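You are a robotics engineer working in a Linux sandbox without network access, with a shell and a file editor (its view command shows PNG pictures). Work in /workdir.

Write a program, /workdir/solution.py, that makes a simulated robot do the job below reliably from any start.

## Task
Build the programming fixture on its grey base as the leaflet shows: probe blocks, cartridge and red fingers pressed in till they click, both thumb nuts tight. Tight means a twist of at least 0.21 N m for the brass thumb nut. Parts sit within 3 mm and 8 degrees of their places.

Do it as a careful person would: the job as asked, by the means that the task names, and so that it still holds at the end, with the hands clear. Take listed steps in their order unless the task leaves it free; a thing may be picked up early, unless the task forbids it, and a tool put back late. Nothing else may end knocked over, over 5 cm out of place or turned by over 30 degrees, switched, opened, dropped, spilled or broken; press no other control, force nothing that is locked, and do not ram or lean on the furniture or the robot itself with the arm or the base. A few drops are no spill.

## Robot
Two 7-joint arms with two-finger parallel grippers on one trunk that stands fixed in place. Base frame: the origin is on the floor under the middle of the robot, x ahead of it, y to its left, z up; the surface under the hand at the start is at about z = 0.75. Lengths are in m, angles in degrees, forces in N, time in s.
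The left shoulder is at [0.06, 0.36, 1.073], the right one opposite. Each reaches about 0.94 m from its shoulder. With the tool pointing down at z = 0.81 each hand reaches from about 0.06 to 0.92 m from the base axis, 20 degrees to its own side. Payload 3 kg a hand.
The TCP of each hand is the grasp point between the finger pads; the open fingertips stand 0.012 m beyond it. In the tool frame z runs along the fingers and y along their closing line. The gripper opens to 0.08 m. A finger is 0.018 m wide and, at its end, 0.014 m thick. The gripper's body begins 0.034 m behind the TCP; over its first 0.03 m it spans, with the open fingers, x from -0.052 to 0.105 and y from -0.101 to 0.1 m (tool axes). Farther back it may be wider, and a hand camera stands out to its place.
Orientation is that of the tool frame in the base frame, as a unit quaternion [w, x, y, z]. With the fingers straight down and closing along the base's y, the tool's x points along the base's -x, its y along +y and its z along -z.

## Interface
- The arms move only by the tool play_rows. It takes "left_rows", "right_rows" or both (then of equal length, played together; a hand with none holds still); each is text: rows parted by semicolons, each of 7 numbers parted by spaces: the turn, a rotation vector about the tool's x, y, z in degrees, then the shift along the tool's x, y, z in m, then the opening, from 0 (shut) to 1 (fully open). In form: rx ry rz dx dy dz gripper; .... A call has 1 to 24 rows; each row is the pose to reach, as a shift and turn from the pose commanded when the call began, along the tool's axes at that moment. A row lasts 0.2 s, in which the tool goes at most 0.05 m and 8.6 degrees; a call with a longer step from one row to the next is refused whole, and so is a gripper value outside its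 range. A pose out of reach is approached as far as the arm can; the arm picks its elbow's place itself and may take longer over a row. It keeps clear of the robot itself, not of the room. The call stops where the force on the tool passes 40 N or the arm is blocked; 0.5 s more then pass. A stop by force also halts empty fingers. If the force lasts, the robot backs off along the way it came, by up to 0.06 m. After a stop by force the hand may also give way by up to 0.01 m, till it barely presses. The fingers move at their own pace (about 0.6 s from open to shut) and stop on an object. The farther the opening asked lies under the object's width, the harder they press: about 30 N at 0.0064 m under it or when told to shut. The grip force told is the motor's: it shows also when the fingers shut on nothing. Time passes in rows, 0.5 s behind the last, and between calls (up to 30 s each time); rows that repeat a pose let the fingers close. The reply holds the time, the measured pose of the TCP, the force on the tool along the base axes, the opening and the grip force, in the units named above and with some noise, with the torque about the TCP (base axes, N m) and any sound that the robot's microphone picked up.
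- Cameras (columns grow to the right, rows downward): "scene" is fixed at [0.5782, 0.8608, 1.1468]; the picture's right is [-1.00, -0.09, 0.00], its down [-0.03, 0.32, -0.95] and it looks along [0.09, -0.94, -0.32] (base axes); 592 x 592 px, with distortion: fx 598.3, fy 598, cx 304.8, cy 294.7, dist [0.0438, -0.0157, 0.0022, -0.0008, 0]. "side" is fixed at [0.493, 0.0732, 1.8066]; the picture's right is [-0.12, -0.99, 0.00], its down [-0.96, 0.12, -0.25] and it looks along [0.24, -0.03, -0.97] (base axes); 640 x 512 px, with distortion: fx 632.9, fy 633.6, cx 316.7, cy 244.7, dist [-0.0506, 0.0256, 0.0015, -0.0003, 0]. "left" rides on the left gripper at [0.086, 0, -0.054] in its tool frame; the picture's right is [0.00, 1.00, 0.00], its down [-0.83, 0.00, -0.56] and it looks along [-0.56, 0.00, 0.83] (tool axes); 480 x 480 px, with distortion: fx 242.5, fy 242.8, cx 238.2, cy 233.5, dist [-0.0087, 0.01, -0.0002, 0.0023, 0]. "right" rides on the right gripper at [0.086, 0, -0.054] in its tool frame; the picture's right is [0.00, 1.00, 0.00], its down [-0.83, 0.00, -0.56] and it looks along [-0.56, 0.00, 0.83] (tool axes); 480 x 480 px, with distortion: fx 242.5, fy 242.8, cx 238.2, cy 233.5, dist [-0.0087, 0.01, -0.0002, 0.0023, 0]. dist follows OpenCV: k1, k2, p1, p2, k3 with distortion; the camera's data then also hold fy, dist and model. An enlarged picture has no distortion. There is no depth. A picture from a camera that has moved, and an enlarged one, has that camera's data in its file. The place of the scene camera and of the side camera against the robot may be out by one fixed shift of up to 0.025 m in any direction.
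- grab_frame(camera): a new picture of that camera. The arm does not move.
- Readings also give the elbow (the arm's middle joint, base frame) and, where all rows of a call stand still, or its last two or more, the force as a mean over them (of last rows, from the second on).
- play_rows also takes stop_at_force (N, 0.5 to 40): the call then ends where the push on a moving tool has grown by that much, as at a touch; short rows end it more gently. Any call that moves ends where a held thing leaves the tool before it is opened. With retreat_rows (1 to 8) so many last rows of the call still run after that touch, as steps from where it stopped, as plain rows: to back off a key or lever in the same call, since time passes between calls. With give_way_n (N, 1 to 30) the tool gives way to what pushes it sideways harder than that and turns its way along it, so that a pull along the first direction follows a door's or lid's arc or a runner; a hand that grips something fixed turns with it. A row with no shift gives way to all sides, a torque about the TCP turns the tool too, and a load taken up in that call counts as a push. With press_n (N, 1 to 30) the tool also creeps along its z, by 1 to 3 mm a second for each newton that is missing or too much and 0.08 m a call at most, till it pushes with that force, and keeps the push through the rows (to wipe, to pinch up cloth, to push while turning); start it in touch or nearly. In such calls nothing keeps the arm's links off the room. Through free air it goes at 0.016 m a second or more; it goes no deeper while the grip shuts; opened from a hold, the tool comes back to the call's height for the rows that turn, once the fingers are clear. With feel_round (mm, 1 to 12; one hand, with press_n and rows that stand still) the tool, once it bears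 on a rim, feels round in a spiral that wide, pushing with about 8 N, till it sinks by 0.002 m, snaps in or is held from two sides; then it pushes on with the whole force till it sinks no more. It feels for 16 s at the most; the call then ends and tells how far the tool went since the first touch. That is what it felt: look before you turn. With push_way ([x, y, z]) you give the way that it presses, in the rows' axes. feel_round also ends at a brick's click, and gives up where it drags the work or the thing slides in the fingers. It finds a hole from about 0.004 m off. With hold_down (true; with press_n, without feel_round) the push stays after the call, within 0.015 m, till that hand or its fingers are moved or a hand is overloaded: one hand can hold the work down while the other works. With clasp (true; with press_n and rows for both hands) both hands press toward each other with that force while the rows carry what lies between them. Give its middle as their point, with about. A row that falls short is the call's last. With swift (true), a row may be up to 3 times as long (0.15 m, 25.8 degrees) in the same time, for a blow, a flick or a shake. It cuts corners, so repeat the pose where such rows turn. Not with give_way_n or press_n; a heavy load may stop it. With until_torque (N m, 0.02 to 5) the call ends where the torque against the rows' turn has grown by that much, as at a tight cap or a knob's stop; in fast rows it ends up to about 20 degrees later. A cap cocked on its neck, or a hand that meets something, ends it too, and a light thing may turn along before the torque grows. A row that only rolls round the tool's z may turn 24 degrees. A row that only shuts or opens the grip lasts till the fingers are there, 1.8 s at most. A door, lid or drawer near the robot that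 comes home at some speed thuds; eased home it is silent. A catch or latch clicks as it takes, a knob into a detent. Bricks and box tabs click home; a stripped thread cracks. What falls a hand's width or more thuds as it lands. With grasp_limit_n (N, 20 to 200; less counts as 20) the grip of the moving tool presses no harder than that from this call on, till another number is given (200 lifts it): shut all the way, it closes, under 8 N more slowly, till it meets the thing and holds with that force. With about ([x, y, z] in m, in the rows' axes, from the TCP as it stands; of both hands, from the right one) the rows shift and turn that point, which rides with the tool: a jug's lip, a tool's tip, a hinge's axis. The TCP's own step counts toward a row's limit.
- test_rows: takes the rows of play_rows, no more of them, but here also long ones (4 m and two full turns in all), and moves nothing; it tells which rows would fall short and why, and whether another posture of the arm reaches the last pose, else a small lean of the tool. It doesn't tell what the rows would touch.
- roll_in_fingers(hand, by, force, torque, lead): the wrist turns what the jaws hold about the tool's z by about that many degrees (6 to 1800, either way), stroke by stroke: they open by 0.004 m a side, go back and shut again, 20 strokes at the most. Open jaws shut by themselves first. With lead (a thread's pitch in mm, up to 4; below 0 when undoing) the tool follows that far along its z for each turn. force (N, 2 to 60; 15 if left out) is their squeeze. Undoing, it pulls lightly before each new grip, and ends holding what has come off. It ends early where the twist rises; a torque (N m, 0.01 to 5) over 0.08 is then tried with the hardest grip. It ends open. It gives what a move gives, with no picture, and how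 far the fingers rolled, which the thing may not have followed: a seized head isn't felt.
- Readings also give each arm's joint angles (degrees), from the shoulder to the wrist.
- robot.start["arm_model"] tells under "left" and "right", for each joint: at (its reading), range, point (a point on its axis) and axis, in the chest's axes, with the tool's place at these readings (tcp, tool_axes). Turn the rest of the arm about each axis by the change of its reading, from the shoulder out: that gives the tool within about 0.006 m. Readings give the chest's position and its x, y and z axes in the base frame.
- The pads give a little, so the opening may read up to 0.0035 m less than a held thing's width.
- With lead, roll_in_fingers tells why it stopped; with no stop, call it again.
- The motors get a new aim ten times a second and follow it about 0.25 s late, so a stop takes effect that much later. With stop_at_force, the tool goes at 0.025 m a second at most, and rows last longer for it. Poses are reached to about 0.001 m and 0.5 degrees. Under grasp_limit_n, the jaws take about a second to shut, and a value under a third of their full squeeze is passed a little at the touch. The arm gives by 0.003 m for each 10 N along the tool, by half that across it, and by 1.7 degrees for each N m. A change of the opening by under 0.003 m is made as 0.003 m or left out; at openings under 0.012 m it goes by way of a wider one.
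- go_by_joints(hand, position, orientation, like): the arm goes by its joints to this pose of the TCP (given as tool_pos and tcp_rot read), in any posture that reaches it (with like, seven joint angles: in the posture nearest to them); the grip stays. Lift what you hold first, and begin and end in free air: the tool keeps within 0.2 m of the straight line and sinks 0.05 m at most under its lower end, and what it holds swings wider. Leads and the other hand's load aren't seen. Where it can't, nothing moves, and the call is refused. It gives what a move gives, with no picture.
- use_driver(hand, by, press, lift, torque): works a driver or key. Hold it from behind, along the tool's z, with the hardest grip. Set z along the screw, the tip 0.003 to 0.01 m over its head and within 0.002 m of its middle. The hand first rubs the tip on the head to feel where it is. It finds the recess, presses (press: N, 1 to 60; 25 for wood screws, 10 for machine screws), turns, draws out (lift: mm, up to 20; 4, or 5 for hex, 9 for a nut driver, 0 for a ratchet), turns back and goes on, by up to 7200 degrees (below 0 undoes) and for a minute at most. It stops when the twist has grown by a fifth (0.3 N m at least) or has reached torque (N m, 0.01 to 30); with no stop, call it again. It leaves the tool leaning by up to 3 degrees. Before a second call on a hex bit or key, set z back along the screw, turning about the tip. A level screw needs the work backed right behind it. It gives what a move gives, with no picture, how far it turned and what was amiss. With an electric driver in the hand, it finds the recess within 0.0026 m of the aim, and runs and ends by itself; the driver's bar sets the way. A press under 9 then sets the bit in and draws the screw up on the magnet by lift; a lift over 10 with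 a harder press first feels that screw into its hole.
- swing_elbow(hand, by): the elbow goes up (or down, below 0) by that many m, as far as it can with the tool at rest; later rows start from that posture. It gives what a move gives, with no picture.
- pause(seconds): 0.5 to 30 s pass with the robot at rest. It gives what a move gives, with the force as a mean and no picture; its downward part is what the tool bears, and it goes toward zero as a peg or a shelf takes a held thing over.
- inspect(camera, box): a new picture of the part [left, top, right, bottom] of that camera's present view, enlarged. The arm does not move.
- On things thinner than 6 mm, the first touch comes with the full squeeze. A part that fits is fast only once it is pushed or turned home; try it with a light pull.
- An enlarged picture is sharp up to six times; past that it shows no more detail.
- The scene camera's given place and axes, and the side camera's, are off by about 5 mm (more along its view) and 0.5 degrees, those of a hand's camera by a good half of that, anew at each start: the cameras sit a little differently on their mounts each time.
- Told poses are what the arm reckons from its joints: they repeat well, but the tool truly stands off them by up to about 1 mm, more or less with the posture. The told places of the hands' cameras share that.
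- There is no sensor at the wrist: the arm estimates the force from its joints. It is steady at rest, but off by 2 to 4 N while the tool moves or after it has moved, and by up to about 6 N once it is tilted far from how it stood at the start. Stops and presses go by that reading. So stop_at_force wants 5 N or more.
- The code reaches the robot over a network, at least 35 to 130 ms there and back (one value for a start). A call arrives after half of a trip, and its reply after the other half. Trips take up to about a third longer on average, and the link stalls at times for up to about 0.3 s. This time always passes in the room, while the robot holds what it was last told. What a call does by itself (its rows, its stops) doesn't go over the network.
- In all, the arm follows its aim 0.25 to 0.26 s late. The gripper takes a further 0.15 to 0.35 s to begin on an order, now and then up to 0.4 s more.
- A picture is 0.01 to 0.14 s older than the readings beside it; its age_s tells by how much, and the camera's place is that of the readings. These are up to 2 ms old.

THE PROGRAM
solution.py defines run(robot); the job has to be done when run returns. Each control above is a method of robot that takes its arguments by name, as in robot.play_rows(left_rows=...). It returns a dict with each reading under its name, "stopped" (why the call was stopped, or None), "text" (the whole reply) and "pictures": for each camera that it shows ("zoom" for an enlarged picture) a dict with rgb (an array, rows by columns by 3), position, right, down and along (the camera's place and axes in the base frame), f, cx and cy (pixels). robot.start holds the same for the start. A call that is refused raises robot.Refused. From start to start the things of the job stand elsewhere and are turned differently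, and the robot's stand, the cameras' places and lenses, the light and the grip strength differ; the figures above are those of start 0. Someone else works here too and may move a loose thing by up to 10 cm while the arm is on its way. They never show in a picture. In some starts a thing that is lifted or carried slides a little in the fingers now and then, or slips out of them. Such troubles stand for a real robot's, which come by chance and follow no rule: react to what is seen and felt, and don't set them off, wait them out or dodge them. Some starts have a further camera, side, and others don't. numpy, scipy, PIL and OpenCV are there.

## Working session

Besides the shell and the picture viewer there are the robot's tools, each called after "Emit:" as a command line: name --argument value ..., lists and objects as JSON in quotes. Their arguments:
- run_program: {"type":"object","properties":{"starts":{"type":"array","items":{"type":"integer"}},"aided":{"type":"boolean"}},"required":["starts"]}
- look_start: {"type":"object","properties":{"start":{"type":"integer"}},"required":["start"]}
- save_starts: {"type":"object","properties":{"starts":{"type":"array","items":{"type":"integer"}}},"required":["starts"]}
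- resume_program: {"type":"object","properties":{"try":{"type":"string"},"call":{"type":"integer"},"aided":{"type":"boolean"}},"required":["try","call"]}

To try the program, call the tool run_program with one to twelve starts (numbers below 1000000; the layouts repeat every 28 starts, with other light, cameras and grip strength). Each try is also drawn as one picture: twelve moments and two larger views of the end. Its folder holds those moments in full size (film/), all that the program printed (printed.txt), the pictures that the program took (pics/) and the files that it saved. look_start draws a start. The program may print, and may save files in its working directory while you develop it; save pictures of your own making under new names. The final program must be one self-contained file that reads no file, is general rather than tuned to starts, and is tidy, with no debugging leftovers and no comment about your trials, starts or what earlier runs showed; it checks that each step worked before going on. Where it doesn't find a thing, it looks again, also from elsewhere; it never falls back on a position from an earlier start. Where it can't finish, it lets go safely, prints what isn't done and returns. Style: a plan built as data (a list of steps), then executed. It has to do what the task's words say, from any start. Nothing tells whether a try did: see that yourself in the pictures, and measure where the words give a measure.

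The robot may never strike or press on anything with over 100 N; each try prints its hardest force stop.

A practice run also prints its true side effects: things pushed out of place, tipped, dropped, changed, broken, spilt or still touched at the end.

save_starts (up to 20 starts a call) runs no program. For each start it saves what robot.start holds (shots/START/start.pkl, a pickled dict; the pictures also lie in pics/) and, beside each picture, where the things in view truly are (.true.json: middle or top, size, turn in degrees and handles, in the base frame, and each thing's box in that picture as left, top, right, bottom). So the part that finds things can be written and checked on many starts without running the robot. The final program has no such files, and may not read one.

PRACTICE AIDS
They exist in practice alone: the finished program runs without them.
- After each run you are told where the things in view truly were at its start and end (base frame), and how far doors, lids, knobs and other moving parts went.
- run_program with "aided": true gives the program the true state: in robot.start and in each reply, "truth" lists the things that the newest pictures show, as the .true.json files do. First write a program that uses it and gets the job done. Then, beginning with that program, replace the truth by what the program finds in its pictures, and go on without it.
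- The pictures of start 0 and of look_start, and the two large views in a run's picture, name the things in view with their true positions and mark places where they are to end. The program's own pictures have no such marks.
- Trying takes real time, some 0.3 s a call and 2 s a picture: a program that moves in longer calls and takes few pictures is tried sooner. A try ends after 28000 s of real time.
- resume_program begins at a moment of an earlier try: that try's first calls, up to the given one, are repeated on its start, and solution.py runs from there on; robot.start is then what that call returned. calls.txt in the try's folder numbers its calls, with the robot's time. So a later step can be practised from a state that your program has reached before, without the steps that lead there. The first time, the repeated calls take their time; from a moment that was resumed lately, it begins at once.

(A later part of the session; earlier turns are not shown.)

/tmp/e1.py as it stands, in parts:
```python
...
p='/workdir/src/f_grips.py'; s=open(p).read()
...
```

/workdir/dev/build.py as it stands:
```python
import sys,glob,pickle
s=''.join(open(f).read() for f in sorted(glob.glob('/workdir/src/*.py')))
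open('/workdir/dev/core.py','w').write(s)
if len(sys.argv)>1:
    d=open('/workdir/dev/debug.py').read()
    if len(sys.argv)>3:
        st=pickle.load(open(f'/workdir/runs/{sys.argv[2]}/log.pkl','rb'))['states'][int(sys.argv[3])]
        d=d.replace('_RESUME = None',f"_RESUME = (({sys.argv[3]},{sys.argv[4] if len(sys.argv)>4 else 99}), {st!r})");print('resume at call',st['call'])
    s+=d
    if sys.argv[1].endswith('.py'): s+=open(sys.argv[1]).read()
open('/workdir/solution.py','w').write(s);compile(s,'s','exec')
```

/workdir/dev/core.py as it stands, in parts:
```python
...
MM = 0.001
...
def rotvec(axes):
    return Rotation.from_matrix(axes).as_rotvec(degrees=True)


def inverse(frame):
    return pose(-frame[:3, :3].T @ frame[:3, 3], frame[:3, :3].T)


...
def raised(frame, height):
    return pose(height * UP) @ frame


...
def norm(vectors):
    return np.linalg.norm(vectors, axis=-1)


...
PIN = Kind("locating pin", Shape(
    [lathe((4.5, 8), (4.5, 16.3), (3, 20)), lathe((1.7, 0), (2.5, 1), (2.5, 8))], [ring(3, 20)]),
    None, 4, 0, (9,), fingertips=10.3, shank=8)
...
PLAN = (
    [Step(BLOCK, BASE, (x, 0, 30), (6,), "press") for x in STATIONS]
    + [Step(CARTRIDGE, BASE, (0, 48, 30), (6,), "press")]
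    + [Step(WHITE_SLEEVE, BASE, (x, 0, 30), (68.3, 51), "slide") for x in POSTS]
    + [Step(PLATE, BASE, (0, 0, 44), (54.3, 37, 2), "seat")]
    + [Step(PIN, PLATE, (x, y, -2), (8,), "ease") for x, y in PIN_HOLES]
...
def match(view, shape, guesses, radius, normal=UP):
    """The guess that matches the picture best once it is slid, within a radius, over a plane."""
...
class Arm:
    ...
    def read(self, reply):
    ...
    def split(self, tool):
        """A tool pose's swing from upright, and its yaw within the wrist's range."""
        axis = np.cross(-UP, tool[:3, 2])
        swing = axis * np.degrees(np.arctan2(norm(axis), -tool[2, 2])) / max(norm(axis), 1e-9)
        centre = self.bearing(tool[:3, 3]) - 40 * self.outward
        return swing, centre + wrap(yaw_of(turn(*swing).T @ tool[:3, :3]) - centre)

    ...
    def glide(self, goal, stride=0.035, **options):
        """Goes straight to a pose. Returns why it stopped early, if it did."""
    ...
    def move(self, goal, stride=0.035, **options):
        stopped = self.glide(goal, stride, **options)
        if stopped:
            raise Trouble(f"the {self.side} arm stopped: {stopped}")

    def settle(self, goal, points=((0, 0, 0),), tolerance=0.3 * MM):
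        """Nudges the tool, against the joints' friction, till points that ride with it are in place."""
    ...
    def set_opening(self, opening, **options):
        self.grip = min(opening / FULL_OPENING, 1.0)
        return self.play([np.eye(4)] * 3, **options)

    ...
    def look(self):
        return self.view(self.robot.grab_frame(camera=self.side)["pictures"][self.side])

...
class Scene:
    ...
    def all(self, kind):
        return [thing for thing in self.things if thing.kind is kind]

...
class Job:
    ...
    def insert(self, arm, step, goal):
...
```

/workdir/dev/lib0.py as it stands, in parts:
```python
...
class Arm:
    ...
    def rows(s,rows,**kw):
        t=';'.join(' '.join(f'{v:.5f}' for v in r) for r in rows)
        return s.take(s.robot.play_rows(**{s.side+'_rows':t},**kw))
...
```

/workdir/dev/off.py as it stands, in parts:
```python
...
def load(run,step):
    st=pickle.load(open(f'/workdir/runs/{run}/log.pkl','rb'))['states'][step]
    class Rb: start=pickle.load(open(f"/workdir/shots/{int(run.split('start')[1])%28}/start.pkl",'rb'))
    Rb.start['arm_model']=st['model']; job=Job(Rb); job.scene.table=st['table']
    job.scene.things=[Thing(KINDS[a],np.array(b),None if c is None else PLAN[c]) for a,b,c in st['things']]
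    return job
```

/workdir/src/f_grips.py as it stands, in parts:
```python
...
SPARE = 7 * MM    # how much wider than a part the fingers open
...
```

View /workdir/dev/m.png

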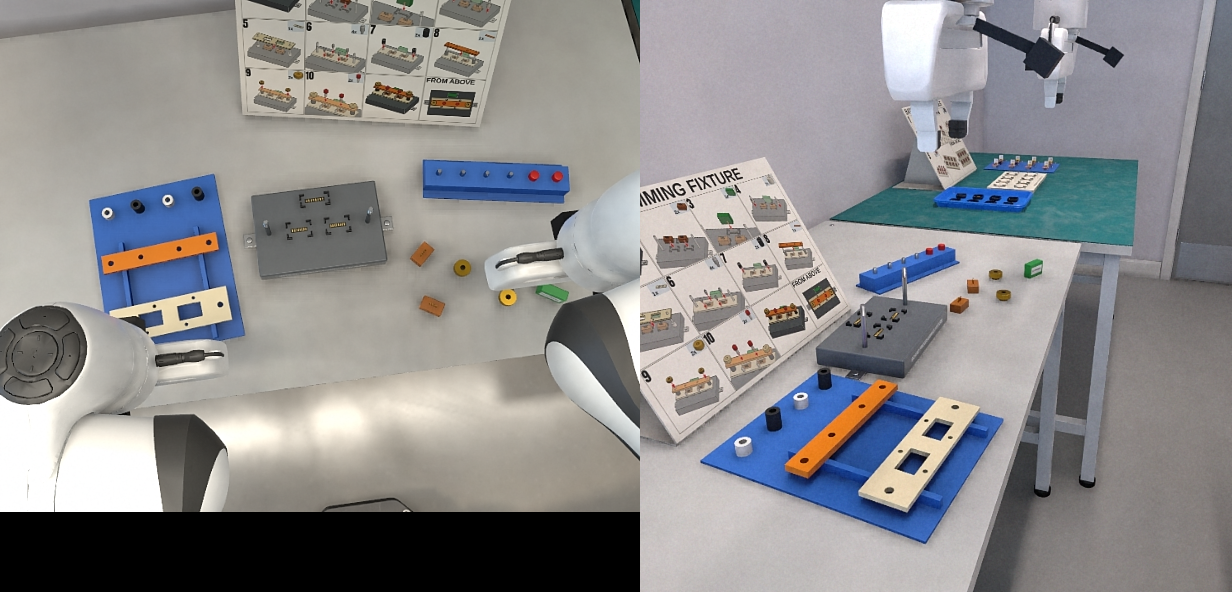

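```bash
cd /workdir && cat > dev/x_drop.py <<'E'

_D = dict(rng=None, left=None, steps=None); _E2 = 36; _NDROP = 5
_play = Arm.play
def _p(self, rows, **o):
    if self.load and _D['left'] is not None and norm(rows[-1][:3, 3]) > 0.005:
        if _D['left'] < len(rows):
            k = _D['left']; _D['left'] = None; rows = (list(rows) + [rows[-1]] * 2)[:k + 2]; g = min((self.opening + 0.008) / 0.08, 1)
            text = ";".join(" ".join(f"{v:.5f}" for v in (*rotvec(r[:3, :3]), *r[:3, 3], g if i >= k else 0)) for i, r in enumerate(rows))
            self.read(self.robot.play_rows(**{f"{self.side}_rows": text}))
            rep = dict(self.set_opening(0)); print('DROP', self.load.kind.name, (self.tool[:3, 3] * 1e3).round()); rep['stopped'] = 'forced'
            return rep
        _D['left'] -= len(rows)
    return _play(self, rows, **o)
Arm.play = _p
_co = Job.carry_out
def _c(self, step):
    if _D['rng'] is None:
        _D['rng'] = np.random.default_rng(int(self.scene.table * 1e9)); _D['steps'] = set(_D['rng'].choice(17, _NDROP, replace=False).tolist())
    i = PLAN.index(step); _D['left'] = int(_D['rng'].integers(1, 19)) if i in _D['steps'] else None; _D['steps'].discard(i)
    return _co(self, step)
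Job.carry_out = _c
_enter = Job.enter
def _bad(arm):
    arm.look(); t = _S['truth']; t = t['things'] if isinstance(t, dict) else t
    return sum('pin' in x['name'] and x['tilt'] > 20 for x in t)
def _e(self, arm, step, goal):
    _enter(self, arm, step, goal)
    if PLAN.index(step) != 11 or sum(bool(p.step) for p in self.scene.all(PIN)) < 4: return
    _D['left'] = None; T = goal @ inverse(arm.held); how = -0.2
    for n in range(_E2):
        if _bad(arm): print('E2 landing', n, how); break
        arm.set_opening(arm.opening + SPARE); arm.move(raised(arm.tool, 0.02), 0.01)
        b = _bad(arm); arm.move(T, 0.005); arm.settle(T); arm.set_opening(0)
        if b: print('E2 release', n, how); break
        arm.move(raised(arm.tool, 0.012), 0.003); arm.settle(raised(T, 0.012))
        if _bad(arm): print('E2 regrip', n); break
        how = (1.5, -0.2)[n % 2]
        arm.glide(raised(arm.tool, T[2, 3] + how * MM - arm.tool[2, 3]), 1.2 * MM, stop_at_force=7)
    else: print('E2 none')
Job.enter = _e
_pr = print; _seen = {}
def print(*a):
    s = ' '.join(map(str, a)); _seen[s] = _seen.get(s, 0) + 1
    _pr(' ' * (_seen[s] > 2 or 'forced' in s or 'slipped out' in s) + s)
E
python3 dev/build.py dev/x_drop.py
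```

```text
(no output)
```

Emit:
run_program --starts '[38,39,40,41,42,43,44,45,46,47]' --aided true

```text
start 38: the program ran to its end; ended at 3199 s after 3160 calls; force stops 0; side effects: none; picture: runs/043_start38/film.png
truly, at the start (base frame, m): cream nest plate middle [0.675, 0.304, 0.769], turned -78.0 degrees; orange pressure bar middle [0.778, 0.326, 0.77], turned -78.0 degrees; short white sleeve middle [0.85, 0.421, 0.761], turned -78.0 degrees; long black sleeve middle [0.861, 0.37, 0.766], turned -78.0 degrees; short white sleeve middle [0.872, 0.32, 0.761], turned -78.0 degrees; long black sleeve middle [0.883, 0.269, 0.766], turned -78.0 degrees; steel locating pin middle [0.799, -0.201, 0.782], turned -87.0 degrees; steel locating pin middle [0.801, -0.241, 0.782], turned -87.0 degrees; steel locating pin middle [0.803, -0.281, 0.782], turned -87.0 degrees; steel locating pin middle [0.805, -0.321, 0.782], turned -87.0 degrees; brown probe block middle [0.654, -0.087, 0.762], turned -50.0 degrees; red pressure finger middle [0.807, -0.361, 0.773], turned -87.0 degrees; brass thumb nut middle [0.622, -0.173, 0.757], turned -85.0 degrees; brown probe block middle [0.713, -0.298, 0.762], turned -108.0 degrees; red pressure finger middle [0.808, -0.401, 0.773], turned -87.0 degrees; brass thumb nut middle [0.617, -0.313, 0.757], turned -61.0 degrees
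truly, at the end (base frame, m): cream nest plate middle [0.77, 0.04, 0.797], turned -90.0 degrees; orange pressure bar middle [0.769, 0.04, 0.828], turned -90.0 degrees; short white sleeve middle [0.77, 0.122, 0.787], turned -86.0 degrees; long black sleeve middle [0.77, 0.121, 0.812], turned -88.0 degrees; short white sleeve middle [0.77, -0.042, 0.787], turned -98.0 degrees; long black sleeve middle [0.77, -0.042, 0.812], turned -110.0 degrees; steel locating pin middle [0.79, 0.063, 0.802], turned -78.0 degrees; steel locating pin middle [0.818, 0.081, 0.785], turned 38.0 degrees; steel locating pin middle [0.571, -0.14, 0.754], turned 110.0 degrees; steel locating pin middle [0.701, -0.278, 0.755], turned -44.0 degrees; brown probe block middle [0.77, 0.072, 0.792], turned -90.0 degrees; red pressure finger middle [0.801, -0.082, 0.756], turned 151.0 degrees; brass thumb nut middle [0.77, 0.122, 0.839], turned -68.0 degrees; brown probe block middle [0.77, 0.008, 0.792], turned -90.0 degrees; red pressure finger middle [0.769, 0.008, 0.825], turned -19.0 degrees; brass thumb nut middle [0.77, -0.042, 0.839], turned -48.0 degrees
[351] DROP nest plate [667. 342. 872.]
[427] DROP locating pin [788.  63. 874.]
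[612] the nest plate is not in its place
[653] the nest plate is not in its place
[738] the locating pin is no longer where it was
[1149] the locating pin is no longer where it was
[1585] the right arm stopped: stopped in row 8 (right hand): the held thing left the tool; the commanded pose is now the measured one
[1954] the right arm stopped: stopped in row 8 (right hand): the held thing left the tool; the commanded pose is now the measured one
[2488] the black sleeve does not go down into its place
[2641] DROP pressure bar [775. 231. 873.]
[2657] the fingers met something on their way to the pressure bar
[2828] DROP thumb nut [ 617. -314.  774.]
[2831] the thumb nut is stuck
[2999] DROP red finger [ 784. -129.  913.]
[3015] the red finger is no longer where it was
[3034] the red finger is no longer where it was
[3127] the red finger does not click in
[3139] no hand can bring the red finger to its place
[3147] no hand can bring the red finger to its place
[3160] not done: locating pin at (41, 20, -2) mm on the nest plate
[3160] not done: locating pin at (-41, -20, -2) mm on the nest plate
[3160] not done: locating pin at (23, -20, -2) mm on the nest plate
[3160] not done: red finger at (32, 0, -17) mm on the pressure bar
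real 2679

start 39: the program ran to its end; ended at 1185 s after 1087 calls; force stops 0; side effects: none; picture: runs/043_start39/film.png
truly, at the start (base frame, m): cream nest plate middle [0.673, 0.399, 0.769], turned -105.0 degrees; orange pressure bar middle [0.774, 0.372, 0.77], turned -105.0 degrees; short white sleeve middle [0.882, 0.423, 0.761], turned -105.0 degrees; long black sleeve middle [0.868, 0.373, 0.766], turned -105.0 degrees; short white sleeve middle [0.854, 0.323, 0.761], turned -105.0 degrees; long black sleeve middle [0.841, 0.273, 0.766], turned -105.0 degrees; steel locating pin middle [0.795, -0.207, 0.782], turned -90.0 degrees; steel locating pin middle [0.795, -0.247, 0.782], turned -90.0 degrees; steel locating pin middle [0.795, -0.287, 0.782], turned -90.0 degrees; steel locating pin middle [0.795, -0.327, 0.782], turned -90.0 degrees; brown probe block middle [0.713, -0.118, 0.762], turned -88.0 degrees; red pressure finger middle [0.795, -0.367, 0.773], turned -90.0 degrees; brass thumb nut middle [0.623, -0.167, 0.757], turned -82.0 degrees; brown probe block middle [0.675, -0.27, 0.762], turned -73.0 degrees; red pressure finger middle [0.795, -0.407, 0.773], turned -90.0 degrees; brass thumb nut middle [0.562, -0.165, 0.757], turned -121.0 degrees
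truly, at the end (base frame, m): cream nest plate middle [0.77, 0.04, 0.797], turned 90.0 degrees; orange pressure bar middle [0.774, 0.372, 0.77], turned -105.0 degrees; short white sleeve middle [0.77, 0.122, 0.787], turned -140.0 degrees; long black sleeve middle [0.853, 0.09, 0.762], turned -117.0 degrees; short white sleeve middle [0.77, -0.042, 0.787], turned -133.0 degrees; long black sleeve middle [0.77, 0.122, 0.812], turned -134.0 degrees; steel locating pin middle [0.75, 0.081, 0.802], turned -165.0 degrees; steel locating pin middle [0.751, 0.017, 0.802], turned -16.0 degrees; steel locating pin middle [0.847, -0.057, 0.755], turned 173.0 degrees; steel locating pin middle [0.866, -0.08, 0.754], turned -35.0 degrees; brown probe block middle [0.77, 0.008, 0.792], turned -90.0 degrees; red pressure finger middle [0.795, -0.367, 0.773], turned -90.0 degrees; brass thumb nut middle [0.623, -0.167, 0.757], turned -82.0 degrees; brown probe block middle [0.77, 0.072, 0.792], turned -90.0 degrees; red pressure finger middle [0.795, -0.407, 0.773], turned -90.0 degrees; brass thumb nut middle [0.562, -0.165, 0.757], turned -121.0 degrees
[264] DROP cartridge [ 621. -242.  857.]
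[333] DROP white sleeve [830. 265. 878.]
[673] DROP locating pin [789.  -0. 886.]
[754] no hand can bring the locating pin to its place
[789] no hand can bring the locating pin to its place
[995] DROP black sleeve [792.  54. 883.]
[1022] no hand can bring the black sleeve to its place
[1031] no hand can bring the black sleeve to its place
[1085] the rest cannot be built without the black sleeve
[1087] not done: locating pin at (23, -20, -2) mm on the nest plate
[1087] not done: black sleeve at (82, 0, 50) mm on the grey base
[1087] not done: pressure bar at (0, 0, 74) mm on the grey base
[1087] not done: thumb nut at (-82, 0, 82) mm on the grey base
[1087] not done: thumb nut at (82, 0, 82) mm on the grey base
[1087] not done: red finger at (-32, 0, -17) mm on the pressure bar
[1087] not done: red finger at (32, 0, -17) mm on the pressure bar
real 920

start 40: the program ran to its end; ended at 5473 s after 6074 calls; force stops 48, the hardest at 55 N; side effects: none; picture: runs/043_start40/film.png
truly, at the start (base frame, m): cream nest plate middle [0.642, 0.371, 0.769], turned -94.0 degrees; orange pressure bar middle [0.747, 0.364, 0.77], turned -94.0 degrees; short white sleeve middle [0.842, 0.437, 0.761], turned -94.0 degrees; long black sleeve middle [0.839, 0.385, 0.766], turned -94.0 degrees; short white sleeve middle [0.836, 0.333, 0.761], turned -94.0 degrees; long black sleeve middle [0.832, 0.281, 0.766], turned -94.0 degrees; steel locating pin middle [0.825, -0.179, 0.782], turned -86.0 degrees; steel locating pin middle [0.828, -0.219, 0.782], turned -86.0 degrees; steel locating pin middle [0.83, -0.259, 0.782], turned -86.0 degrees; steel locating pin middle [0.833, -0.298, 0.782], turned -86.0 degrees; brown probe block middle [0.725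, -0.147, 0.762], turned -75.0 degrees; red pressure finger middle [0.836, -0.338, 0.773], turned -86.0 degrees; brass thumb nut middle [0.677, -0.141, 0.757], turned -84.0 degrees; brown probe block middle [0.747, -0.287, 0.762], turned -94.0 degrees; red pressure finger middle [0.839, -0.378, 0.773], turned -86.0 degrees; brass thumb nut middle [0.588, -0.137, 0.757], turned -114.0 degrees
truly, at the end (base frame, m): cream nest plate middle [0.77, 0.039, 0.797], turned 90.0 degrees; orange pressure bar middle [0.77, 0.04, 0.828], turned 90.0 degrees; short white sleeve middle [0.769, -0.042, 0.787], turned -147.0 degrees; long black sleeve middle [0.77, 0.122, 0.812], turned -129.0 degrees; short white sleeve middle [0.77, 0.122, 0.787], turned -119.0 degrees; long black sleeve middle [0.77, -0.042, 0.812], turned -66.0 degrees; steel locating pin middle [0.798, -0.077, 0.76], turned 132.0 degrees; steel locating pin middle [0.564, -0.176, 0.755], turned 50.0 degrees; steel locating pin middle [0.67, 0.046, 0.754], turned 72.0 degrees; steel locating pin middle [0.581, -0.195, 0.754], turned 8.0 degrees; brown probe block middle [0.77, 0.072, 0.792], turned -90.0 degrees; red pressure finger middle [0.77, 0.072, 0.825], turned -21.0 degrees; brass thumb nut middle [0.77, -0.042, 0.839], turned -93.0 degrees; brown probe block middle [0.77, 0.008, 0.792], turned -90.0 degrees; red pressure finger middle [0.77, 0.008, 0.825], turned -29.0 degrees; brass thumb nut middle [0.77, 0.122, 0.839], turned -96.0 degrees
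[219] DROP probe block [ 747. -289.  813.]
[245] the right arm stopped: stopped in row 6 (right hand): the held thing left the tool; the commanded pose is now the measured one
[350] DROP white sleeve [769. 121. 867.]
[475] DROP locating pin [ 828. -218.  846.]
[706] DROP black sleeve [804. 253. 883.]
[1313] E2 regrip 35
[1320] a locating pin has left its hole
[1321] a locating pin has left its hole
[1714] the fingers missed the locating pin
[2005] the fingers missed the locating pin
[2038] the locating pin is stuck
[2056] the locating pin is stuck
[2368] the locating pin does not go down into its place
[2585] the locating pin does not go down into its place
[2716] the locating pin does not sit in its place
[3009] the locating pin has turned too far in the fingers
[3013] the locating pin has turned too far in the fingers
[3577] the locating pin does not sit in its place
[3610] the locating pin is no longer where it was
[3740] the locating pin is no longer where it was
[4127] no hand can bring the locating pin to its place
[5774] DROP thumb nut [661. -33. 875.]
[6074] not done: locating pin at (-23, 20, -2) mm on the nest plate
[6074] not done: locating pin at (41, 20, -2) mm on the nest plate
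[6074] not done: locating pin at (-41, -20, -2) mm on the nest plate
[6074] not done: locating pin at (23, -20, -2) mm on the nest plate
real 5020

start 41: the program ran to its end; ended at 2110 s after 1806 calls; force stops 1, the hardest at 40 N; side effects: none; picture: runs/043_start41/film.png
truly, at the start (base frame, m): cream nest plate middle [0.636, 0.371, 0.769], turned -88.0 degrees; orange pressure bar middle [0.741, 0.374, 0.77], turned -88.0 degrees; short white sleeve middle [0.829, 0.455, 0.761], turned -88.0 degrees; long black sleeve middle [0.83, 0.403, 0.766], turned -88.0 degrees; short white sleeve middle [0.832, 0.351, 0.761], turned -88.0 degrees; long black sleeve middle [0.833, 0.299, 0.766], turned -88.0 degrees; steel locating pin middle [0.871, -0.137, 0.782], turned -106.0 degrees; steel locating pin middle [0.859, -0.176, 0.782], turned -106.0 degrees; steel locating pin middle [0.848, -0.214, 0.782], turned -106.0 degrees; steel locating pin middle [0.837, -0.252, 0.782], turned -106.0 degrees; brown probe block middle [0.667, -0.1, 0.762], turned -98.0 degrees; red pressure finger middle [0.825, -0.291, 0.773], turned -106.0 degrees; brass thumb nut middle [0.643, -0.222, 0.757], turned -114.0 degrees; brown probe block middle [0.62, -0.161, 0.762], turned -117.0 degrees; red pressure finger middle [0.814, -0.329, 0.773], turned -106.0 degrees; brass thumb nut middle [0.676, -0.281, 0.757], turned -103.0 degrees
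truly, at the end (base frame, m): cream nest plate middle [0.77, 0.039, 0.797], turned -90.0 degrees; orange pressure bar middle [0.77, 0.04, 0.828], turned -90.0 degrees; short white sleeve middle [0.77, -0.043, 0.787], turned -132.0 degrees; long black sleeve middle [0.77, -0.042, 0.812], turned -138.0 degrees; short white sleeve middle [0.77, 0.122, 0.787], turned -111.0 degrees; long black sleeve middle [0.77, 0.122, 0.812], turned -98.0 degrees; steel locating pin middle [0.75, 0.016, 0.802], turned -132.0 degrees; steel locating pin middle [0.79, -0.002, 0.802], turned -180.0 degrees; steel locating pin middle [0.789, 0.063, 0.802], turned -90.0 degrees; steel locating pin middle [0.75, 0.08, 0.802], turned -92.0 degrees; brown probe block middle [0.77, 0.008, 0.792], turned -90.0 degrees; red pressure finger middle [0.77, 0.008, 0.825], turned -80.0 degrees; brass thumb nut middle [0.77, -0.042, 0.839], turned -117.0 degrees; brown probe block middle [0.77, 0.072, 0.792], turned -90.0 degrees; red pressure finger middle [0.77, 0.072, 0.825], turned -66.0 degrees; brass thumb nut middle [0.77, 0.122, 0.839], turned -76.0 degrees
[135] the probe block is no longer where it was
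[246] DROP cartridge [ 609. -295.  806.]
[429] DROP nest plate [635. 409. 872.]
[726] DROP black sleeve [830. 402. 845.]
[1396] E2 none
[1620] DROP thumb nut [770. -42. 862.]
[1716] DROP red finger [ 812. -330.  828.]
[1719] the red finger is stuck
real 1622

start 42: the program ran to its end; ended at 7852 s after 9288 calls; force stops 1, the hardest at 40 N; side effects: none; picture: runs/043_start42/film.png
truly, at the start (base frame, m): cream nest plate middle [0.663, 0.266, 0.769], turned -65.0 degrees; orange pressure bar middle [0.759, 0.311, 0.77], turned -65.0 degrees; short white sleeve middle [0.807, 0.419, 0.761], turned -65.0 degrees; long black sleeve middle [0.829, 0.372, 0.766], turned -65.0 degrees; short white sleeve middle [0.851, 0.325, 0.761], turned -65.0 degrees; long black sleeve middle [0.873, 0.278, 0.766], turned -65.0 degrees; steel locating pin middle [0.807, -0.187, 0.782], turned -83.0 degrees; steel locating pin middle [0.812, -0.227, 0.782], turned -83.0 degrees; steel locating pin middle [0.817, -0.267, 0.782], turned -83.0 degrees; steel locating pin middle [0.822, -0.306, 0.782], turned -83.0 degrees; brown probe block middle [0.733, -0.191, 0.762], turned -65.0 degrees; red pressure finger middle [0.827, -0.346, 0.773], turned -83.0 degrees; brass thumb nut middle [0.672, -0.204, 0.757], turned -109.0 degrees; brown probe block middle [0.717, -0.272, 0.762], turned -119.0 degrees; red pressure finger middle [0.832, -0.386, 0.773], turned -83.0 degrees; brass thumb nut middle [0.624, -0.177, 0.757], turned -89.0 degrees
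truly, at the end (base frame, m): cream nest plate middle [0.77, 0.04, 0.797], turned -90.0 degrees; orange pressure bar middle [0.77, 0.04, 0.828], turned -90.0 degrees; short white sleeve middle [0.77, 0.123, 0.787], turned -83.0 degrees; long black sleeve middle [0.771, 0.122, 0.812], turned -90.0 degrees; short white sleeve middle [0.77, -0.042, 0.787], turned -100.0 degrees; long black sleeve middle [0.771, -0.042, 0.812], turned -89.0 degrees; steel locating pin middle [0.609, -0.111, 0.76], turned 109.0 degrees; steel locating pin middle [0.798, 0.176, 0.755], turned -84.0 degrees; steel locating pin middle [0.775, -0.327, 0.755], turned -82.0 degrees; steel locating pin middle [0.822, -0.303, 0.785], turned 53.0 degrees; brown probe block middle [0.77, 0.072, 0.792], turned -90.0 degrees; red pressure finger middle [0.851, -0.351, 0.773], turned 147.0 degrees; brass thumb nut middle [0.624, -0.147, 0.757], turned -132.0 degrees; brown probe block middle [0.77, 0.008, 0.793], turned -90.0 degrees; red pressure finger middle [0.86, -0.39, 0.773], turned -122.0 degrees; brass thumb nut middle [0.77, 0.122, 0.839], turned -65.0 degrees
[204] the right arm stopped: stopped in row 9 (right hand): the held thing left the tool; the commanded pose is now the measured one
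[370] the probe block has turned too far in the fingers
[374] the probe block does not go down into its place
[402] the right arm stopped: stopped in row 4 (right hand): the held thing left the tool; the commanded pose is now the measured one
[577] DROP white sleeve [796. 320. 878.]
[996] DROP black sleeve [873. 279. 786.]
[999] the black sleeve is stuck
[1002] the black sleeve is no longer where it was
[1431] E2 regrip 21
[1438] a locating pin has left its hole
[1439] a locating pin has left its hole
[1661] the fingers missed the locating pin
[1794] the fingers met something on their way to the locating pin
[2014] the fingers met something on their way to the locating pin
[2099] the locating pin has turned too far in the fingers
[2288] the locating pin is no longer where it was
[2461] the locating pin is no longer where it was
[4076] the locating pin does not go down into its place
[4080] the locating pin does not go down into its place
[4469] the locating pin has turned too far in the fingers
[4840] no hand can bring the locating pin to its place
[6038] DROP pressure bar [758. 311. 783.]
[6041] the pressure bar is stuck
[6192] DROP thumb nut [757. -64. 877.]
[6258] the right arm stopped: stopped in row 7 (right hand): the held thing left the tool; the commanded pose is now the measured one
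[6292] no hand can bring the thumb nut to its place
[6318] no hand can bring the thumb nut to its place
[6669] the red finger does not go down into its place
[6885] the red finger does not go down into its place
[7746] the red finger is stuck
[8174] the red finger is no longer where it was
[8185] the red finger is no longer where it was
[8207] DROP red finger [ 839. -350.  812.]
[8210] the red finger is stuck
[9288] not done: locating pin at (-23, 20, -2) mm on the nest plate
[9288] not done: locating pin at (41, 20, -2) mm on the nest plate
[9288] not done: locating pin at (-41, -20, -2) mm on the nest plate
[9288] not done: locating pin at (23, -20, -2) mm on the nest plate
[9288] not done: thumb nut at (82, 0, 82) mm on the grey base
[9288] not done: red finger at (-32, 0, -17) mm on the pressure bar
[9288] not done: red finger at (32, 0, -17) mm on the pressure bar
real 7820

start 43: the program ran to its end; ended at 5207 s after 6108 calls; force stops 2, the hardest at 41 N; side effects: none; picture: runs/043_start43/film.png
truly, at the start (base frame, m): cream nest plate middle [0.639, 0.336, 0.769], turned -87.0 degrees; orange pressure bar middle [0.744, 0.342, 0.77], turned -87.0 degrees; short white sleeve middle [0.829, 0.424, 0.761], turned -87.0 degrees; long black sleeve middle [0.832, 0.372, 0.766], turned -87.0 degrees; short white sleeve middle [0.835, 0.321, 0.761], turned -87.0 degrees; long black sleeve middle [0.838, 0.269, 0.766], turned -87.0 degrees; steel locating pin middle [0.885, -0.185, 0.782], turned -115.0 degrees; steel locating pin middle [0.868, -0.222, 0.782], turned -115.0 degrees; steel locating pin middle [0.851, -0.258, 0.782], turned -115.0 degrees; steel locating pin middle [0.833, -0.294, 0.782], turned -115.0 degrees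; brown probe block middle [0.66, -0.067, 0.762], turned -80.0 degrees; red pressure finger middle [0.816, -0.33, 0.773], turned -115.0 degrees; brass thumb nut middle [0.687, -0.166, 0.757], turned -88.0 degrees; brown probe block middle [0.678, -0.219, 0.762], turned -125.0 degrees; red pressure finger middle [0.799, -0.366, 0.773], turned -115.0 degrees; brass thumb nut middle [0.623, -0.22, 0.757], turned -84.0 degrees
truly, at the end (base frame, m): cream nest plate middle [0.77, 0.04, 0.797], turned -90.0 degrees; orange pressure bar middle [0.772, 0.062, 0.834], turned -90.0 degrees; short white sleeve middle [0.77, -0.042, 0.787], turned -123.0 degrees; long black sleeve middle [0.77, 0.122, 0.812], turned -104.0 degrees; short white sleeve middle [0.77, 0.122, 0.787], turned -112.0 degrees; long black sleeve middle [0.77, -0.042, 0.812], turned -92.0 degrees; steel locating pin middle [0.804, 0.048, 0.79], turned 115.0 degrees; steel locating pin middle [0.805, -0.007, 0.785], turned 15.0 degrees; steel locating pin middle [0.781, -0.112, 0.755], turned 97.0 degrees; steel locating pin middle [0.773, -0.265, 0.76], turned -92.0 degrees; brown probe block middle [0.77, 0.072, 0.792], turned -90.0 degrees; red pressure finger middle [0.816, -0.33, 0.773], turned -115.0 degrees; brass thumb nut middle [0.687, -0.166, 0.757], turned -88.0 degrees; brown probe block middle [0.77, 0.008, 0.792], turned -90.0 degrees; red pressure finger middle [0.799, -0.366, 0.773], turned -115.0 degrees; brass thumb nut middle [0.623, -0.22, 0.757], turned -84.0 degrees
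[181] DROP probe block [731. -89. 879.]
[253] DROP cartridge [636. -56. 824.]
[312] DROP white sleeve [834. 321. 778.]
[315] the white sleeve is stuck
[1250] E2 release 34 -0.2
[1258] a locating pin has left its hole
[1259] a locating pin has left its hole
[1958] the fingers missed the locating pin
[2319] the locating pin is no longer where it was
[2361] the locating pin is no longer where it was
[2418] the fingers missed the locating pin
[3662] the locating pin does not go down into its place
[3874] the locating pin does not go down into its place
[5219] the locating pin does not sit in its place
[5362] the locating pin has turned too far in the fingers
[5366] the locating pin has turned too far in the fingers
[5690] the locating pin does not sit in its place
[5709] DROP pressure bar [770.  41. 874.]
[5760] no pressure bar is to be found
[5809] no pressure bar is to be found
[6106] the rest cannot be built without the pressure bar
[6108] not done: locating pin at (41, 20, -2) mm on the nest plate
[6108] not done: locating pin at (-41, -20, -2) mm on the nest plate
[6108] not done: locating pin at (23, -20, -2) mm on the nest plate
[6108] not done: pressure bar at (0, 0, 74) mm on the grey base
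[6108] not done: thumb nut at (-82, 0, 82) mm on the grey base
[6108] not done: thumb nut at (82, 0, 82) mm on the grey base
[6108] not done: red finger at (-32, 0, -17) mm on the pressure bar
[6108] not done: red finger at (32, 0, -17) mm on the pressure bar
real 5077

start 44: the program ran to its end; ended at 2664 s after 3957 calls; force stops 2, the hardest at 55 N; side effects: none; picture: runs/043_start44/film.png
truly, at the start (base frame, m): cream nest plate middle [0.616, 0.315, 0.769], turned -84.0 degrees; orange pressure bar middle [0.72, 0.327, 0.77], turned -84.0 degrees; short white sleeve middle [0.801, 0.414, 0.761], turned -84.0 degrees; long black sleeve middle [0.807, 0.363, 0.766], turned -84.0 degrees; short white sleeve middle [0.813, 0.311, 0.761], turned -84.0 degrees; long black sleeve middle [0.818, 0.259, 0.766], turned -84.0 degrees; steel locating pin middle [0.841, -0.145, 0.782], turned -83.0 degrees; steel locating pin middle [0.846, -0.185, 0.782], turned -83.0 degrees; steel locating pin middle [0.851, -0.225, 0.782], turned -83.0 degrees; steel locating pin middle [0.856, -0.264, 0.782], turned -83.0 degrees; brown probe block middle [0.637, -0.06, 0.762], turned -122.0 degrees; red pressure finger middle [0.861, -0.304, 0.773], turned -83.0 degrees; brass thumb nut middle [0.588, -0.209, 0.757], turned -66.0 degrees; brown probe block middle [0.688, -0.203, 0.762], turned -73.0 degrees; red pressure finger middle [0.866, -0.344, 0.773], turned -83.0 degrees; brass thumb nut middle [0.576, -0.27, 0.757], turned -67.0 degrees
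truly, at the end (base frame, m): cream nest plate middle [0.769, 0.039, 0.797], turned -90.0 degrees; orange pressure bar middle [0.77, 0.04, 0.828], turned -90.0 degrees; short white sleeve middle [0.77, -0.042, 0.787], turned -123.0 degrees; long black sleeve middle [0.77, 0.122, 0.812], turned -99.0 degrees; short white sleeve middle [0.77, 0.122, 0.787], turned -100.0 degrees; long black sleeve middle [0.769, -0.042, 0.812], turned -108.0 degrees; steel locating pin middle [0.75, 0.08, 0.802], turned -98.0 degrees; steel locating pin middle [0.789, -0.002, 0.802], turned -141.0 degrees; steel locating pin middle [0.79, 0.062, 0.802], turned -60.0 degrees; steel locating pin middle [0.921, -0.255, 0.755], turned -81.0 degrees; brown probe block middle [0.77, 0.072, 0.792], turned -90.0 degrees; red pressure finger middle [0.872, -0.056, 0.756], turned 157.0 degrees; brass thumb nut middle [0.77, 0.122, 0.839], turned -43.0 degrees; brown probe block middle [0.77, 0.008, 0.792], turned 90.0 degrees; red pressure finger middle [0.885, -0.06, 0.756], turned 162.0 degrees; brass thumb nut middle [0.635, -0.052, 0.757], turned 25.0 degrees
[381] DROP nest plate [771.  78. 874.]
[577] DROP locating pin [ 855. -265.  865.]
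[1211] no locating pin is to be found
[1320] no hand can bring the locating pin to its place
[1626] no locating pin is to be found
[2325] the locating pin is no longer where it was
[3305] DROP black sleeve [817. 259. 787.]
[3308] the black sleeve is stuck
[3372] DROP pressure bar [721. 328. 819.]
[3574] the right arm stopped: stopped in row 7 (right hand): the force on the tool passed its limit at 55 N (the readings are from after the stop); the commanded pose is now the measured one
[3603] no hand can bring the thumb nut to its place
[3611] no hand can bring the thumb nut to its place
[3685] the thumb nut is no longer where it was
[3746] the right arm stopped: stopped in row 4 (right hand): the force on the tool passed its limit at 52 N (the readings are from after the stop); the commanded pose is now the measured one
[3828] the red finger does not click in
[3912] the red finger does not click in
[3954] no hand can bring the red finger to its place
[3957] CRASH k)
  File "solution.py", line 1470, in carry_out
    self.advance(step)
    ~~~~~~~~~~~~^^^^^^
  File "solution.py", line 1442, in advance
    self.search([step.kind])
    ~~~~~~~~~~~^^^^^^^^^^^^^
  File "solution.py", line 1109, in search
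    for thing in scene.survey(self.take_stand(*stand), kinds):
                 ~~~~~~~~~~~~^^^^^^^^^^^^^^^^^^^^^^^^^^^^^^^^
  File "solution.py", line 825, in survey
    for point, radius in self.candidates(wide, white, kind):
                         ~~~~~~~~~~~~~~~^^^^^^^^^^^^^^^^^^^
  File "solution.py", line 788, in candidates
    points = self.spots(view, white, kind)
  File "solution.py", line 776, in spots
    ratio = len(pixels) / cv2.contourArea(cv2.convexHull(view.project(corners).astype(np.float32)))
            ~~~~~~~~~~~~^~~~~~~~~~~~~~~~~~~~~~~~~~~~~~~~~~~~~~~~~~~~~~~~~~~~~~~~~~~~~~~~~~~~~~~~~~~
ZeroDivisionError: float division by zero

real 3016

start 45: the program ran to its end; ended at 3074 s after 3283 calls; force stops 0; side effects: none; picture: runs/043_start45/film.png
truly, at the start (base frame, m): cream nest plate middle [0.652, 0.286, 0.769], turned -61.0 degrees; orange pressure bar middle [0.744, 0.337, 0.77], turned -61.0 degrees; short white sleeve middle [0.785, 0.448, 0.761], turned -61.0 degrees; long black sleeve middle [0.81, 0.403, 0.766], turned -61.0 degrees; short white sleeve middle [0.835, 0.357, 0.761], turned -61.0 degrees; long black sleeve middle [0.86, 0.312, 0.766], turned -61.0 degrees; steel locating pin middle [0.814, -0.173, 0.782], turned -95.0 degrees; steel locating pin middle [0.811, -0.213, 0.782], turned -95.0 degrees; steel locating pin middle [0.807, -0.253, 0.782], turned -95.0 degrees; steel locating pin middle [0.804, -0.293, 0.782], turned -95.0 degrees; brown probe block middle [0.648, -0.087, 0.762], turned -97.0 degrees; red pressure finger middle [0.801, -0.332, 0.773], turned -95.0 degrees; brass thumb nut middle [0.593, -0.205, 0.757], turned -54.0 degrees; brown probe block middle [0.673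, -0.175, 0.762], turned -88.0 degrees; red pressure finger middle [0.797, -0.372, 0.773], turned -95.0 degrees; brass thumb nut middle [0.66, -0.319, 0.757], turned -100.0 degrees
truly, at the end (base frame, m): cream nest plate middle [0.771, 0.039, 0.797], turned -90.0 degrees; orange pressure bar middle [0.77, 0.04, 0.828], turned -90.0 degrees; short white sleeve middle [0.77, -0.042, 0.787], turned -100.0 degrees; long black sleeve middle [0.77, 0.121, 0.812], turned -91.0 degrees; short white sleeve middle [0.77, 0.122, 0.787], turned -75.0 degrees; long black sleeve middle [0.77, -0.042, 0.812], turned -98.0 degrees; steel locating pin middle [0.79, -0.002, 0.802], turned -164.0 degrees; steel locating pin middle [0.751, 0.08, 0.802], turned 113.0 degrees; steel locating pin middle [0.79, 0.062, 0.802], turned -135.0 degrees; steel locating pin middle [0.599, -0.159, 0.755], turned 110.0 degrees; brown probe block middle [0.77, 0.072, 0.792], turned -90.0 degrees; red pressure finger middle [0.77, 0.008, 0.825], turned -98.0 degrees; brass thumb nut middle [0.77, 0.122, 0.839], turned -31.0 degrees; brown probe block middle [0.77, 0.008, 0.792], turned -90.0 degrees; red pressure finger middle [0.77, 0.072, 0.825], turned -92.0 degrees; brass thumb nut middle [0.77, -0.042, 0.839], turned -100.0 degrees
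[225] DROP cartridge [654. -55. 827.]
[293] DROP white sleeve [771. 122. 876.]
[413] DROP locating pin [ 806. -252.  885.]
[516] DROP locating pin [ 808. -213.  813.]
[519] the locating pin is stuck
[777] the locating pin does not find its hole
[1324] E2 regrip 21
[1332] a locating pin has left its hole
[1333] a locating pin has left its hole
[1598] the locating pin is no longer where it was
[1743] no hand can bring the locating pin to its place
[1913] no hand can bring the locating pin to its place
[2156] no locating pin is to be found
[2933] the locating pin is stuck
[3199] DROP red finger [ 798. -335.  813.]
[3202] the red finger is stuck
[3283] not done: locating pin at (-23, 20, -2) mm on the nest plate
[3283] not done: locating pin at (23, -20, -2) mm on the nest plate
real 2758

start 46: the program ran to its end; ended at 2154 s after 1813 calls; force stops 0; side effects: none; picture: runs/043_start46/film.png
truly, at the start (base frame, m): cream nest plate middle [0.626, 0.291, 0.769], turned -84.0 degrees; orange pressure bar middle [0.73, 0.301, 0.77], turned -84.0 degrees; short white sleeve middle [0.812, 0.388, 0.761], turned -84.0 degrees; long black sleeve middle [0.817, 0.336, 0.766], turned -84.0 degrees; short white sleeve middle [0.823, 0.284, 0.761], turned -84.0 degrees; long black sleeve middle [0.828, 0.232, 0.766], turned -84.0 degrees; steel locating pin middle [0.842, -0.208, 0.782], turned -92.0 degrees; steel locating pin middle [0.841, -0.248, 0.782], turned -92.0 degrees; steel locating pin middle [0.839, -0.288, 0.782], turned -92.0 degrees; steel locating pin middle [0.837, -0.328, 0.782], turned -92.0 degrees; brown probe block middle [0.677, -0.131, 0.762], turned -60.0 degrees; red pressure finger middle [0.836, -0.368, 0.773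], turned -92.0 degrees; brass thumb nut middle [0.626, -0.218, 0.757], turned -122.0 degrees; brown probe block middle [0.749, -0.252, 0.762], turned -97.0 degrees; red pressure finger middle [0.834, -0.408, 0.773], turned -92.0 degrees; brass thumb nut middle [0.666, -0.321, 0.757], turned -119.0 degrees
truly, at the end (base frame, m): cream nest plate middle [0.769, 0.039, 0.797], turned -90.0 degrees; orange pressure bar middle [0.77, 0.04, 0.828], turned -90.0 degrees; short white sleeve middle [0.77, 0.122, 0.787], turned -104.0 degrees; long black sleeve middle [0.77, -0.042, 0.812], turned 175.0 degrees; short white sleeve middle [0.77, -0.042, 0.787], turned -108.0 degrees; long black sleeve middle [0.77, 0.122, 0.812], turned -89.0 degrees; steel locating pin middle [0.789, 0.062, 0.802], turned -89.0 degrees; steel locating pin middle [0.789, -0.002, 0.802], turned -143.0 degrees; steel locating pin middle [0.749, 0.016, 0.802], turned -118.0 degrees; steel locating pin middle [0.749, 0.08, 0.802], turned -79.0 degrees; brown probe block middle [0.77, 0.072, 0.792], turned -90.0 degrees; red pressure finger middle [0.77, 0.072, 0.825], turned -89.0 degrees; brass thumb nut middle [0.77, -0.042, 0.839], turned -121.0 degrees; brown probe block middle [0.77, 0.008, 0.792], turned -90.0 degrees; red pressure finger middle [0.77, 0.008, 0.825], turned -23.0 degrees; brass thumb nut middle [0.77, 0.122, 0.839], turned -90.0 degrees
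[208] DROP cartridge [ 755. -343.  787.]
[211] the cartridge is stuck
[389] DROP nest plate [704. 190. 873.]
[720] DROP black sleeve [770. 122. 884.]
[1374] E2 none
[1400] DROP pressure bar [730. 301. 783.]
[1403] the pressure bar is stuck
[1768] DROP red finger [ 832. -408.  827.]
[1771] the red finger is stuck
real 1671

start 47: the program ran to its end; ended at 3530 s after 4525 calls; force stops 1, the hardest at 62 N; side effects: none; picture: runs/043_start47/film.png
truly, at the start (base frame, m): cream nest plate middle [0.665, 0.371, 0.769], turned -103.0 degrees; orange pressure bar middle [0.768, 0.347, 0.77], turned -103.0 degrees; short white sleeve middle [0.873, 0.403, 0.761], turned -103.0 degrees; long black sleeve middle [0.861, 0.352, 0.766], turned -103.0 degrees; short white sleeve middle [0.849, 0.302, 0.761], turned -103.0 degrees; long black sleeve middle [0.837, 0.251, 0.766], turned -103.0 degrees; steel locating pin middle [0.809, -0.192, 0.782], turned -93.0 degrees; steel locating pin middle [0.807, -0.232, 0.782], turned -93.0 degrees; steel locating pin middle [0.806, -0.272, 0.782], turned -93.0 degrees; steel locating pin middle [0.804, -0.312, 0.782], turned -93.0 degrees; brown probe block middle [0.66, -0.172, 0.762], turned -75.0 degrees; red pressure finger middle [0.802, -0.352, 0.773], turned -93.0 degrees; brass thumb nut middle [0.571, -0.194, 0.757], turned -69.0 degrees; brown probe block middle [0.725, -0.142, 0.762], turned -81.0 degrees; red pressure finger middle [0.8, -0.392, 0.773], turned -93.0 degrees; brass thumb nut middle [0.617, -0.3, 0.757], turned -116.0 degrees
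truly, at the end (base frame, m): cream nest plate middle [0.771, 0.04, 0.797], turned 90.0 degrees; orange pressure bar middle [0.77, 0.039, 0.828], turned 90.0 degrees; short white sleeve middle [0.77, -0.043, 0.787], turned -156.0 degrees; long black sleeve middle [0.769, -0.042, 0.812], turned -134.0 degrees; short white sleeve middle [0.77, 0.123, 0.787], turned -130.0 degrees; long black sleeve middle [0.77, 0.122, 0.812], turned -114.0 degrees; steel locating pin middle [0.751, 0.081, 0.802], turned -105.0 degrees; steel locating pin middle [0.751, 0.017, 0.802], turned -46.0 degrees; steel locating pin middle [0.882, -0.264, 0.755], turned 76.0 degrees; steel locating pin middle [0.791, -0.001, 0.802], turned -53.0 degrees; brown probe block middle [0.77, 0.072, 0.793], turned -89.0 degrees; red pressure finger middle [0.77, 0.007, 0.825], turned -117.0 degrees; brass thumb nut middle [0.77, 0.122, 0.839], turned -44.0 degrees; brown probe block middle [0.715, -0.04, 0.792], turned -69.0 degrees; red pressure finger middle [0.77, 0.071, 0.825], turned -74.0 degrees; brass thumb nut middle [0.77, -0.042, 0.839], turned -103.0 degrees
[146] the left arm stopped: stopped in row 8 (left hand): the held thing left the tool; the commanded pose is now the measured one
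[171] DROP probe block [ 722. -142.  777.]
[174] the probe block is stuck
[221] the right arm stopped: stopped in row 7 (right hand): the held thing left the tool; the commanded pose is now the measured one
[225] the probe block has turned too far in the fingers
[314] the probe block is no longer where it was
[323] no hand can bring the probe block to its place
[332] no hand can bring the probe block to its place
[345] the probe block is no longer where it was
[509] the probe block does not go down into its place
[656] the probe block does not go down into its place
[1697] DROP locating pin [ 808. -232.  811.]
[1700] the locating pin is stuck
[1826] DROP locating pin [ 804. -273.  884.]
[2178] the fingers missed the locating pin
[2410] no locating pin is to be found
[2640] no locating pin is to be found
[4130] DROP black sleeve [844. 287. 886.]
[4525] not done: probe block at (-32, 0, 30) mm on the grey base
[4525] not done: probe block at (32, 0, 30) mm on the grey base
[4525] not done: locating pin at (23, -20, -2) mm on the nest plate
real 3323
```

```bash
cd /workdir && python3 dev/build.py
cat > dev/tl.py <<'E'
"""tl.py RUN A B NAME: compact timeline (messages, routes, true changes)"""
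import sys,re; sys.path.insert(0,'/workdir/dev')
import pickle,numpy as np
run,a,b,name=sys.argv[1],int(sys.argv[2]),int(sys.argv[3]),sys.argv[4]
V=pickle.load(open(f'/workdir/runs/{run}/log.pkl','rb'))['views']; ev=[]; known=[]
for c in sorted(V):
    if c>b: break
    T=V[c]['truth'] or [];T=T['things'] if isinstance(T,dict) else T
    now=[np.r_[np.array(t['centre'])*1e3,t['tilt']/3] for t in T if name in t['name']]
    for p in now:
        if not any(abs(p-k).max()<2.5 for k in known[-7:]):
            known.append(p); held=np.linalg.norm(p[:3]-V[c]['tool'][:3,3]*1e3)<25
            if c>=a: ev.append((c,0,f"{'h' if held else '*'}({p[0]:.0f},{p[1]:.0f},{p[2]:.0f})t{p[3]*3:.0f}"))
        else: i=[abs(p-k).max()<2.5 for k in known].index(True); known.append(known.pop(i))
for l in open(f'/workdir/runs/{run}/log.txt'):
    m=re.match(r'\[(\d+)\] +(.*)',l)
    if not m or not a<=int(m[1])<=b: continue
    s=re.sub(r' +',' ',m[2])
    if s.startswith('route'): s='\n R'+re.sub(r'(\d)\.\d*',r'\1',s[5:].split(' width')[0]).replace('[ ','[').replace(' ]',']').replace('final ','')+' lean'+s.split('lean')[1].split('slack')[0]
    elif s.startswith('==='): s='\n'+s.split('clock')[0]
    elif s.startswith(('call','fit#','height','tilt','along','ends','sits')): continue
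    else: s='<'+s.replace('the ','').replace('locating ','')[:45]+'>'
    ev.append((int(m[1]),1,s))
last=-9
for c,_,s in sorted(ev):
    print(s.replace('R ',f'R{c} ') if s[0]=='\n' else (f'{c}:' if c!=last else '')+s,end=' '); last=c
print()
E
python3 dev/tl.py 043_start40 1313 2720 pin | cut -c1-420
```

```text
1313:*(672,54,755)t90 *(705,-6,785)t90 *(776,13,806)t180 *(778,59,802)t100 <E2 regrip 35> 1320:<a pin has left its hole> 1321:<a pin has left its hole> 1322:<a pin has left its hole> 
=== step 6 locating pin  <a pin has left its hole> 
 R1701 [777 59 800] left tilt 100 False goal [560 -203 754] 90 cost 57 lean -3 yaw -48 -> 155  1714:<fingers missed pin> 1718:*(777,56,802)t100 
 R1876 [705 -6 783] right tilt 90 False goal [560 -203 754] 90 cost 35 lean 18 yaw 32 -> 20  1893:h(705,-7,801)t90 1898:h(571,-199,766)t90 1908:h(571,-200,754)t90 
 R1991 [776 56 801] left tilt 99 False goal [590 -223 754] 90 cost 51 lean -12 yaw -66 -> -175  2005:<fingers missed pin> 
 R2020 [776 56 801] left tilt 99 False goal [590 -223 754] 90 cost 50 lean -12 yaw -67 -> -160  
 R2038 [775 57 802] left tilt 100 False goal [590 -223 754] 90 cost 50 lean -12 yaw -67 -> -160  <pin is stuck> 
 R2056 [775 57 802] left tilt 100 False goal [590 -223 754] 90 cost 50 lean 1 yaw -41 -> -130  <pin is stuck> 2070:h(780,58,804)t117 2072:h(780,58,820)t117 2077:h(601,-223,769)t108 2085:h(601,-223,756)t108 2093:*(600,-225,755)t90 
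 R2127 [599 -224 754] right tilt 90 False goal [833 -298 771] 0 cost 3 lean 42 yaw 48 -> 0  2142:h(600,-224,770)t90 2147:h(833,-298,803)t2 2152:h(834,-299,785)t2 
 R2155 [833 -298 781] right tilt 0 True goal [749 16 791] 0 cost 0 lean 4 yaw 2 -> -10  2158:*(834,-299,782)t0 2171:h(833,-298,798)t0 2176:h(771,-67,869)t0 2192:h(765,-58,848)t1 2205:h(764,-53,848)t1 2231:h(761,-49,847)t1 2257:h(759,-46,847)t2 2356:h(834,-299,804)t0 2365:h(833,-299,785)t0 
 R2368 [833 -298 781] right tilt 0 True goal [750 16 791] 0 cost 0 lean 4 yaw 2 -> -30  <pin does not go down into its place> 2371:*(833,-299,782)t0 2384:h(834,-299,798)t0 2389:h(773,-73,870)t0 2406:h(767,-65,830)t1 2419:h(764,-63,831)t1 2484:h(761,-62,831)t1 2570:h(833,-297,803)t0 2582:h(834,-298,786)t0 
 R2585 [833 -298 781] right tilt 0 True goal [750 80 791] 0 cost 1 lean 16 yaw 2 -> -0  
=== step 7 locating pin  <pin does not go down into its place> 2588:*(833,-298,782)t0 2601:h(834,-298,799)t3 2606:h(771,-15,870)t2 2623:h(769,-14,817)t1 2636:h(768,-12,814)t0 2649:h(767,-11,811)t0 2688:h(766,-10,807)t0 2715:*(766,-10,806)t9 *(777,23,802)t102 2716:<pin does not sit in its place> 
```

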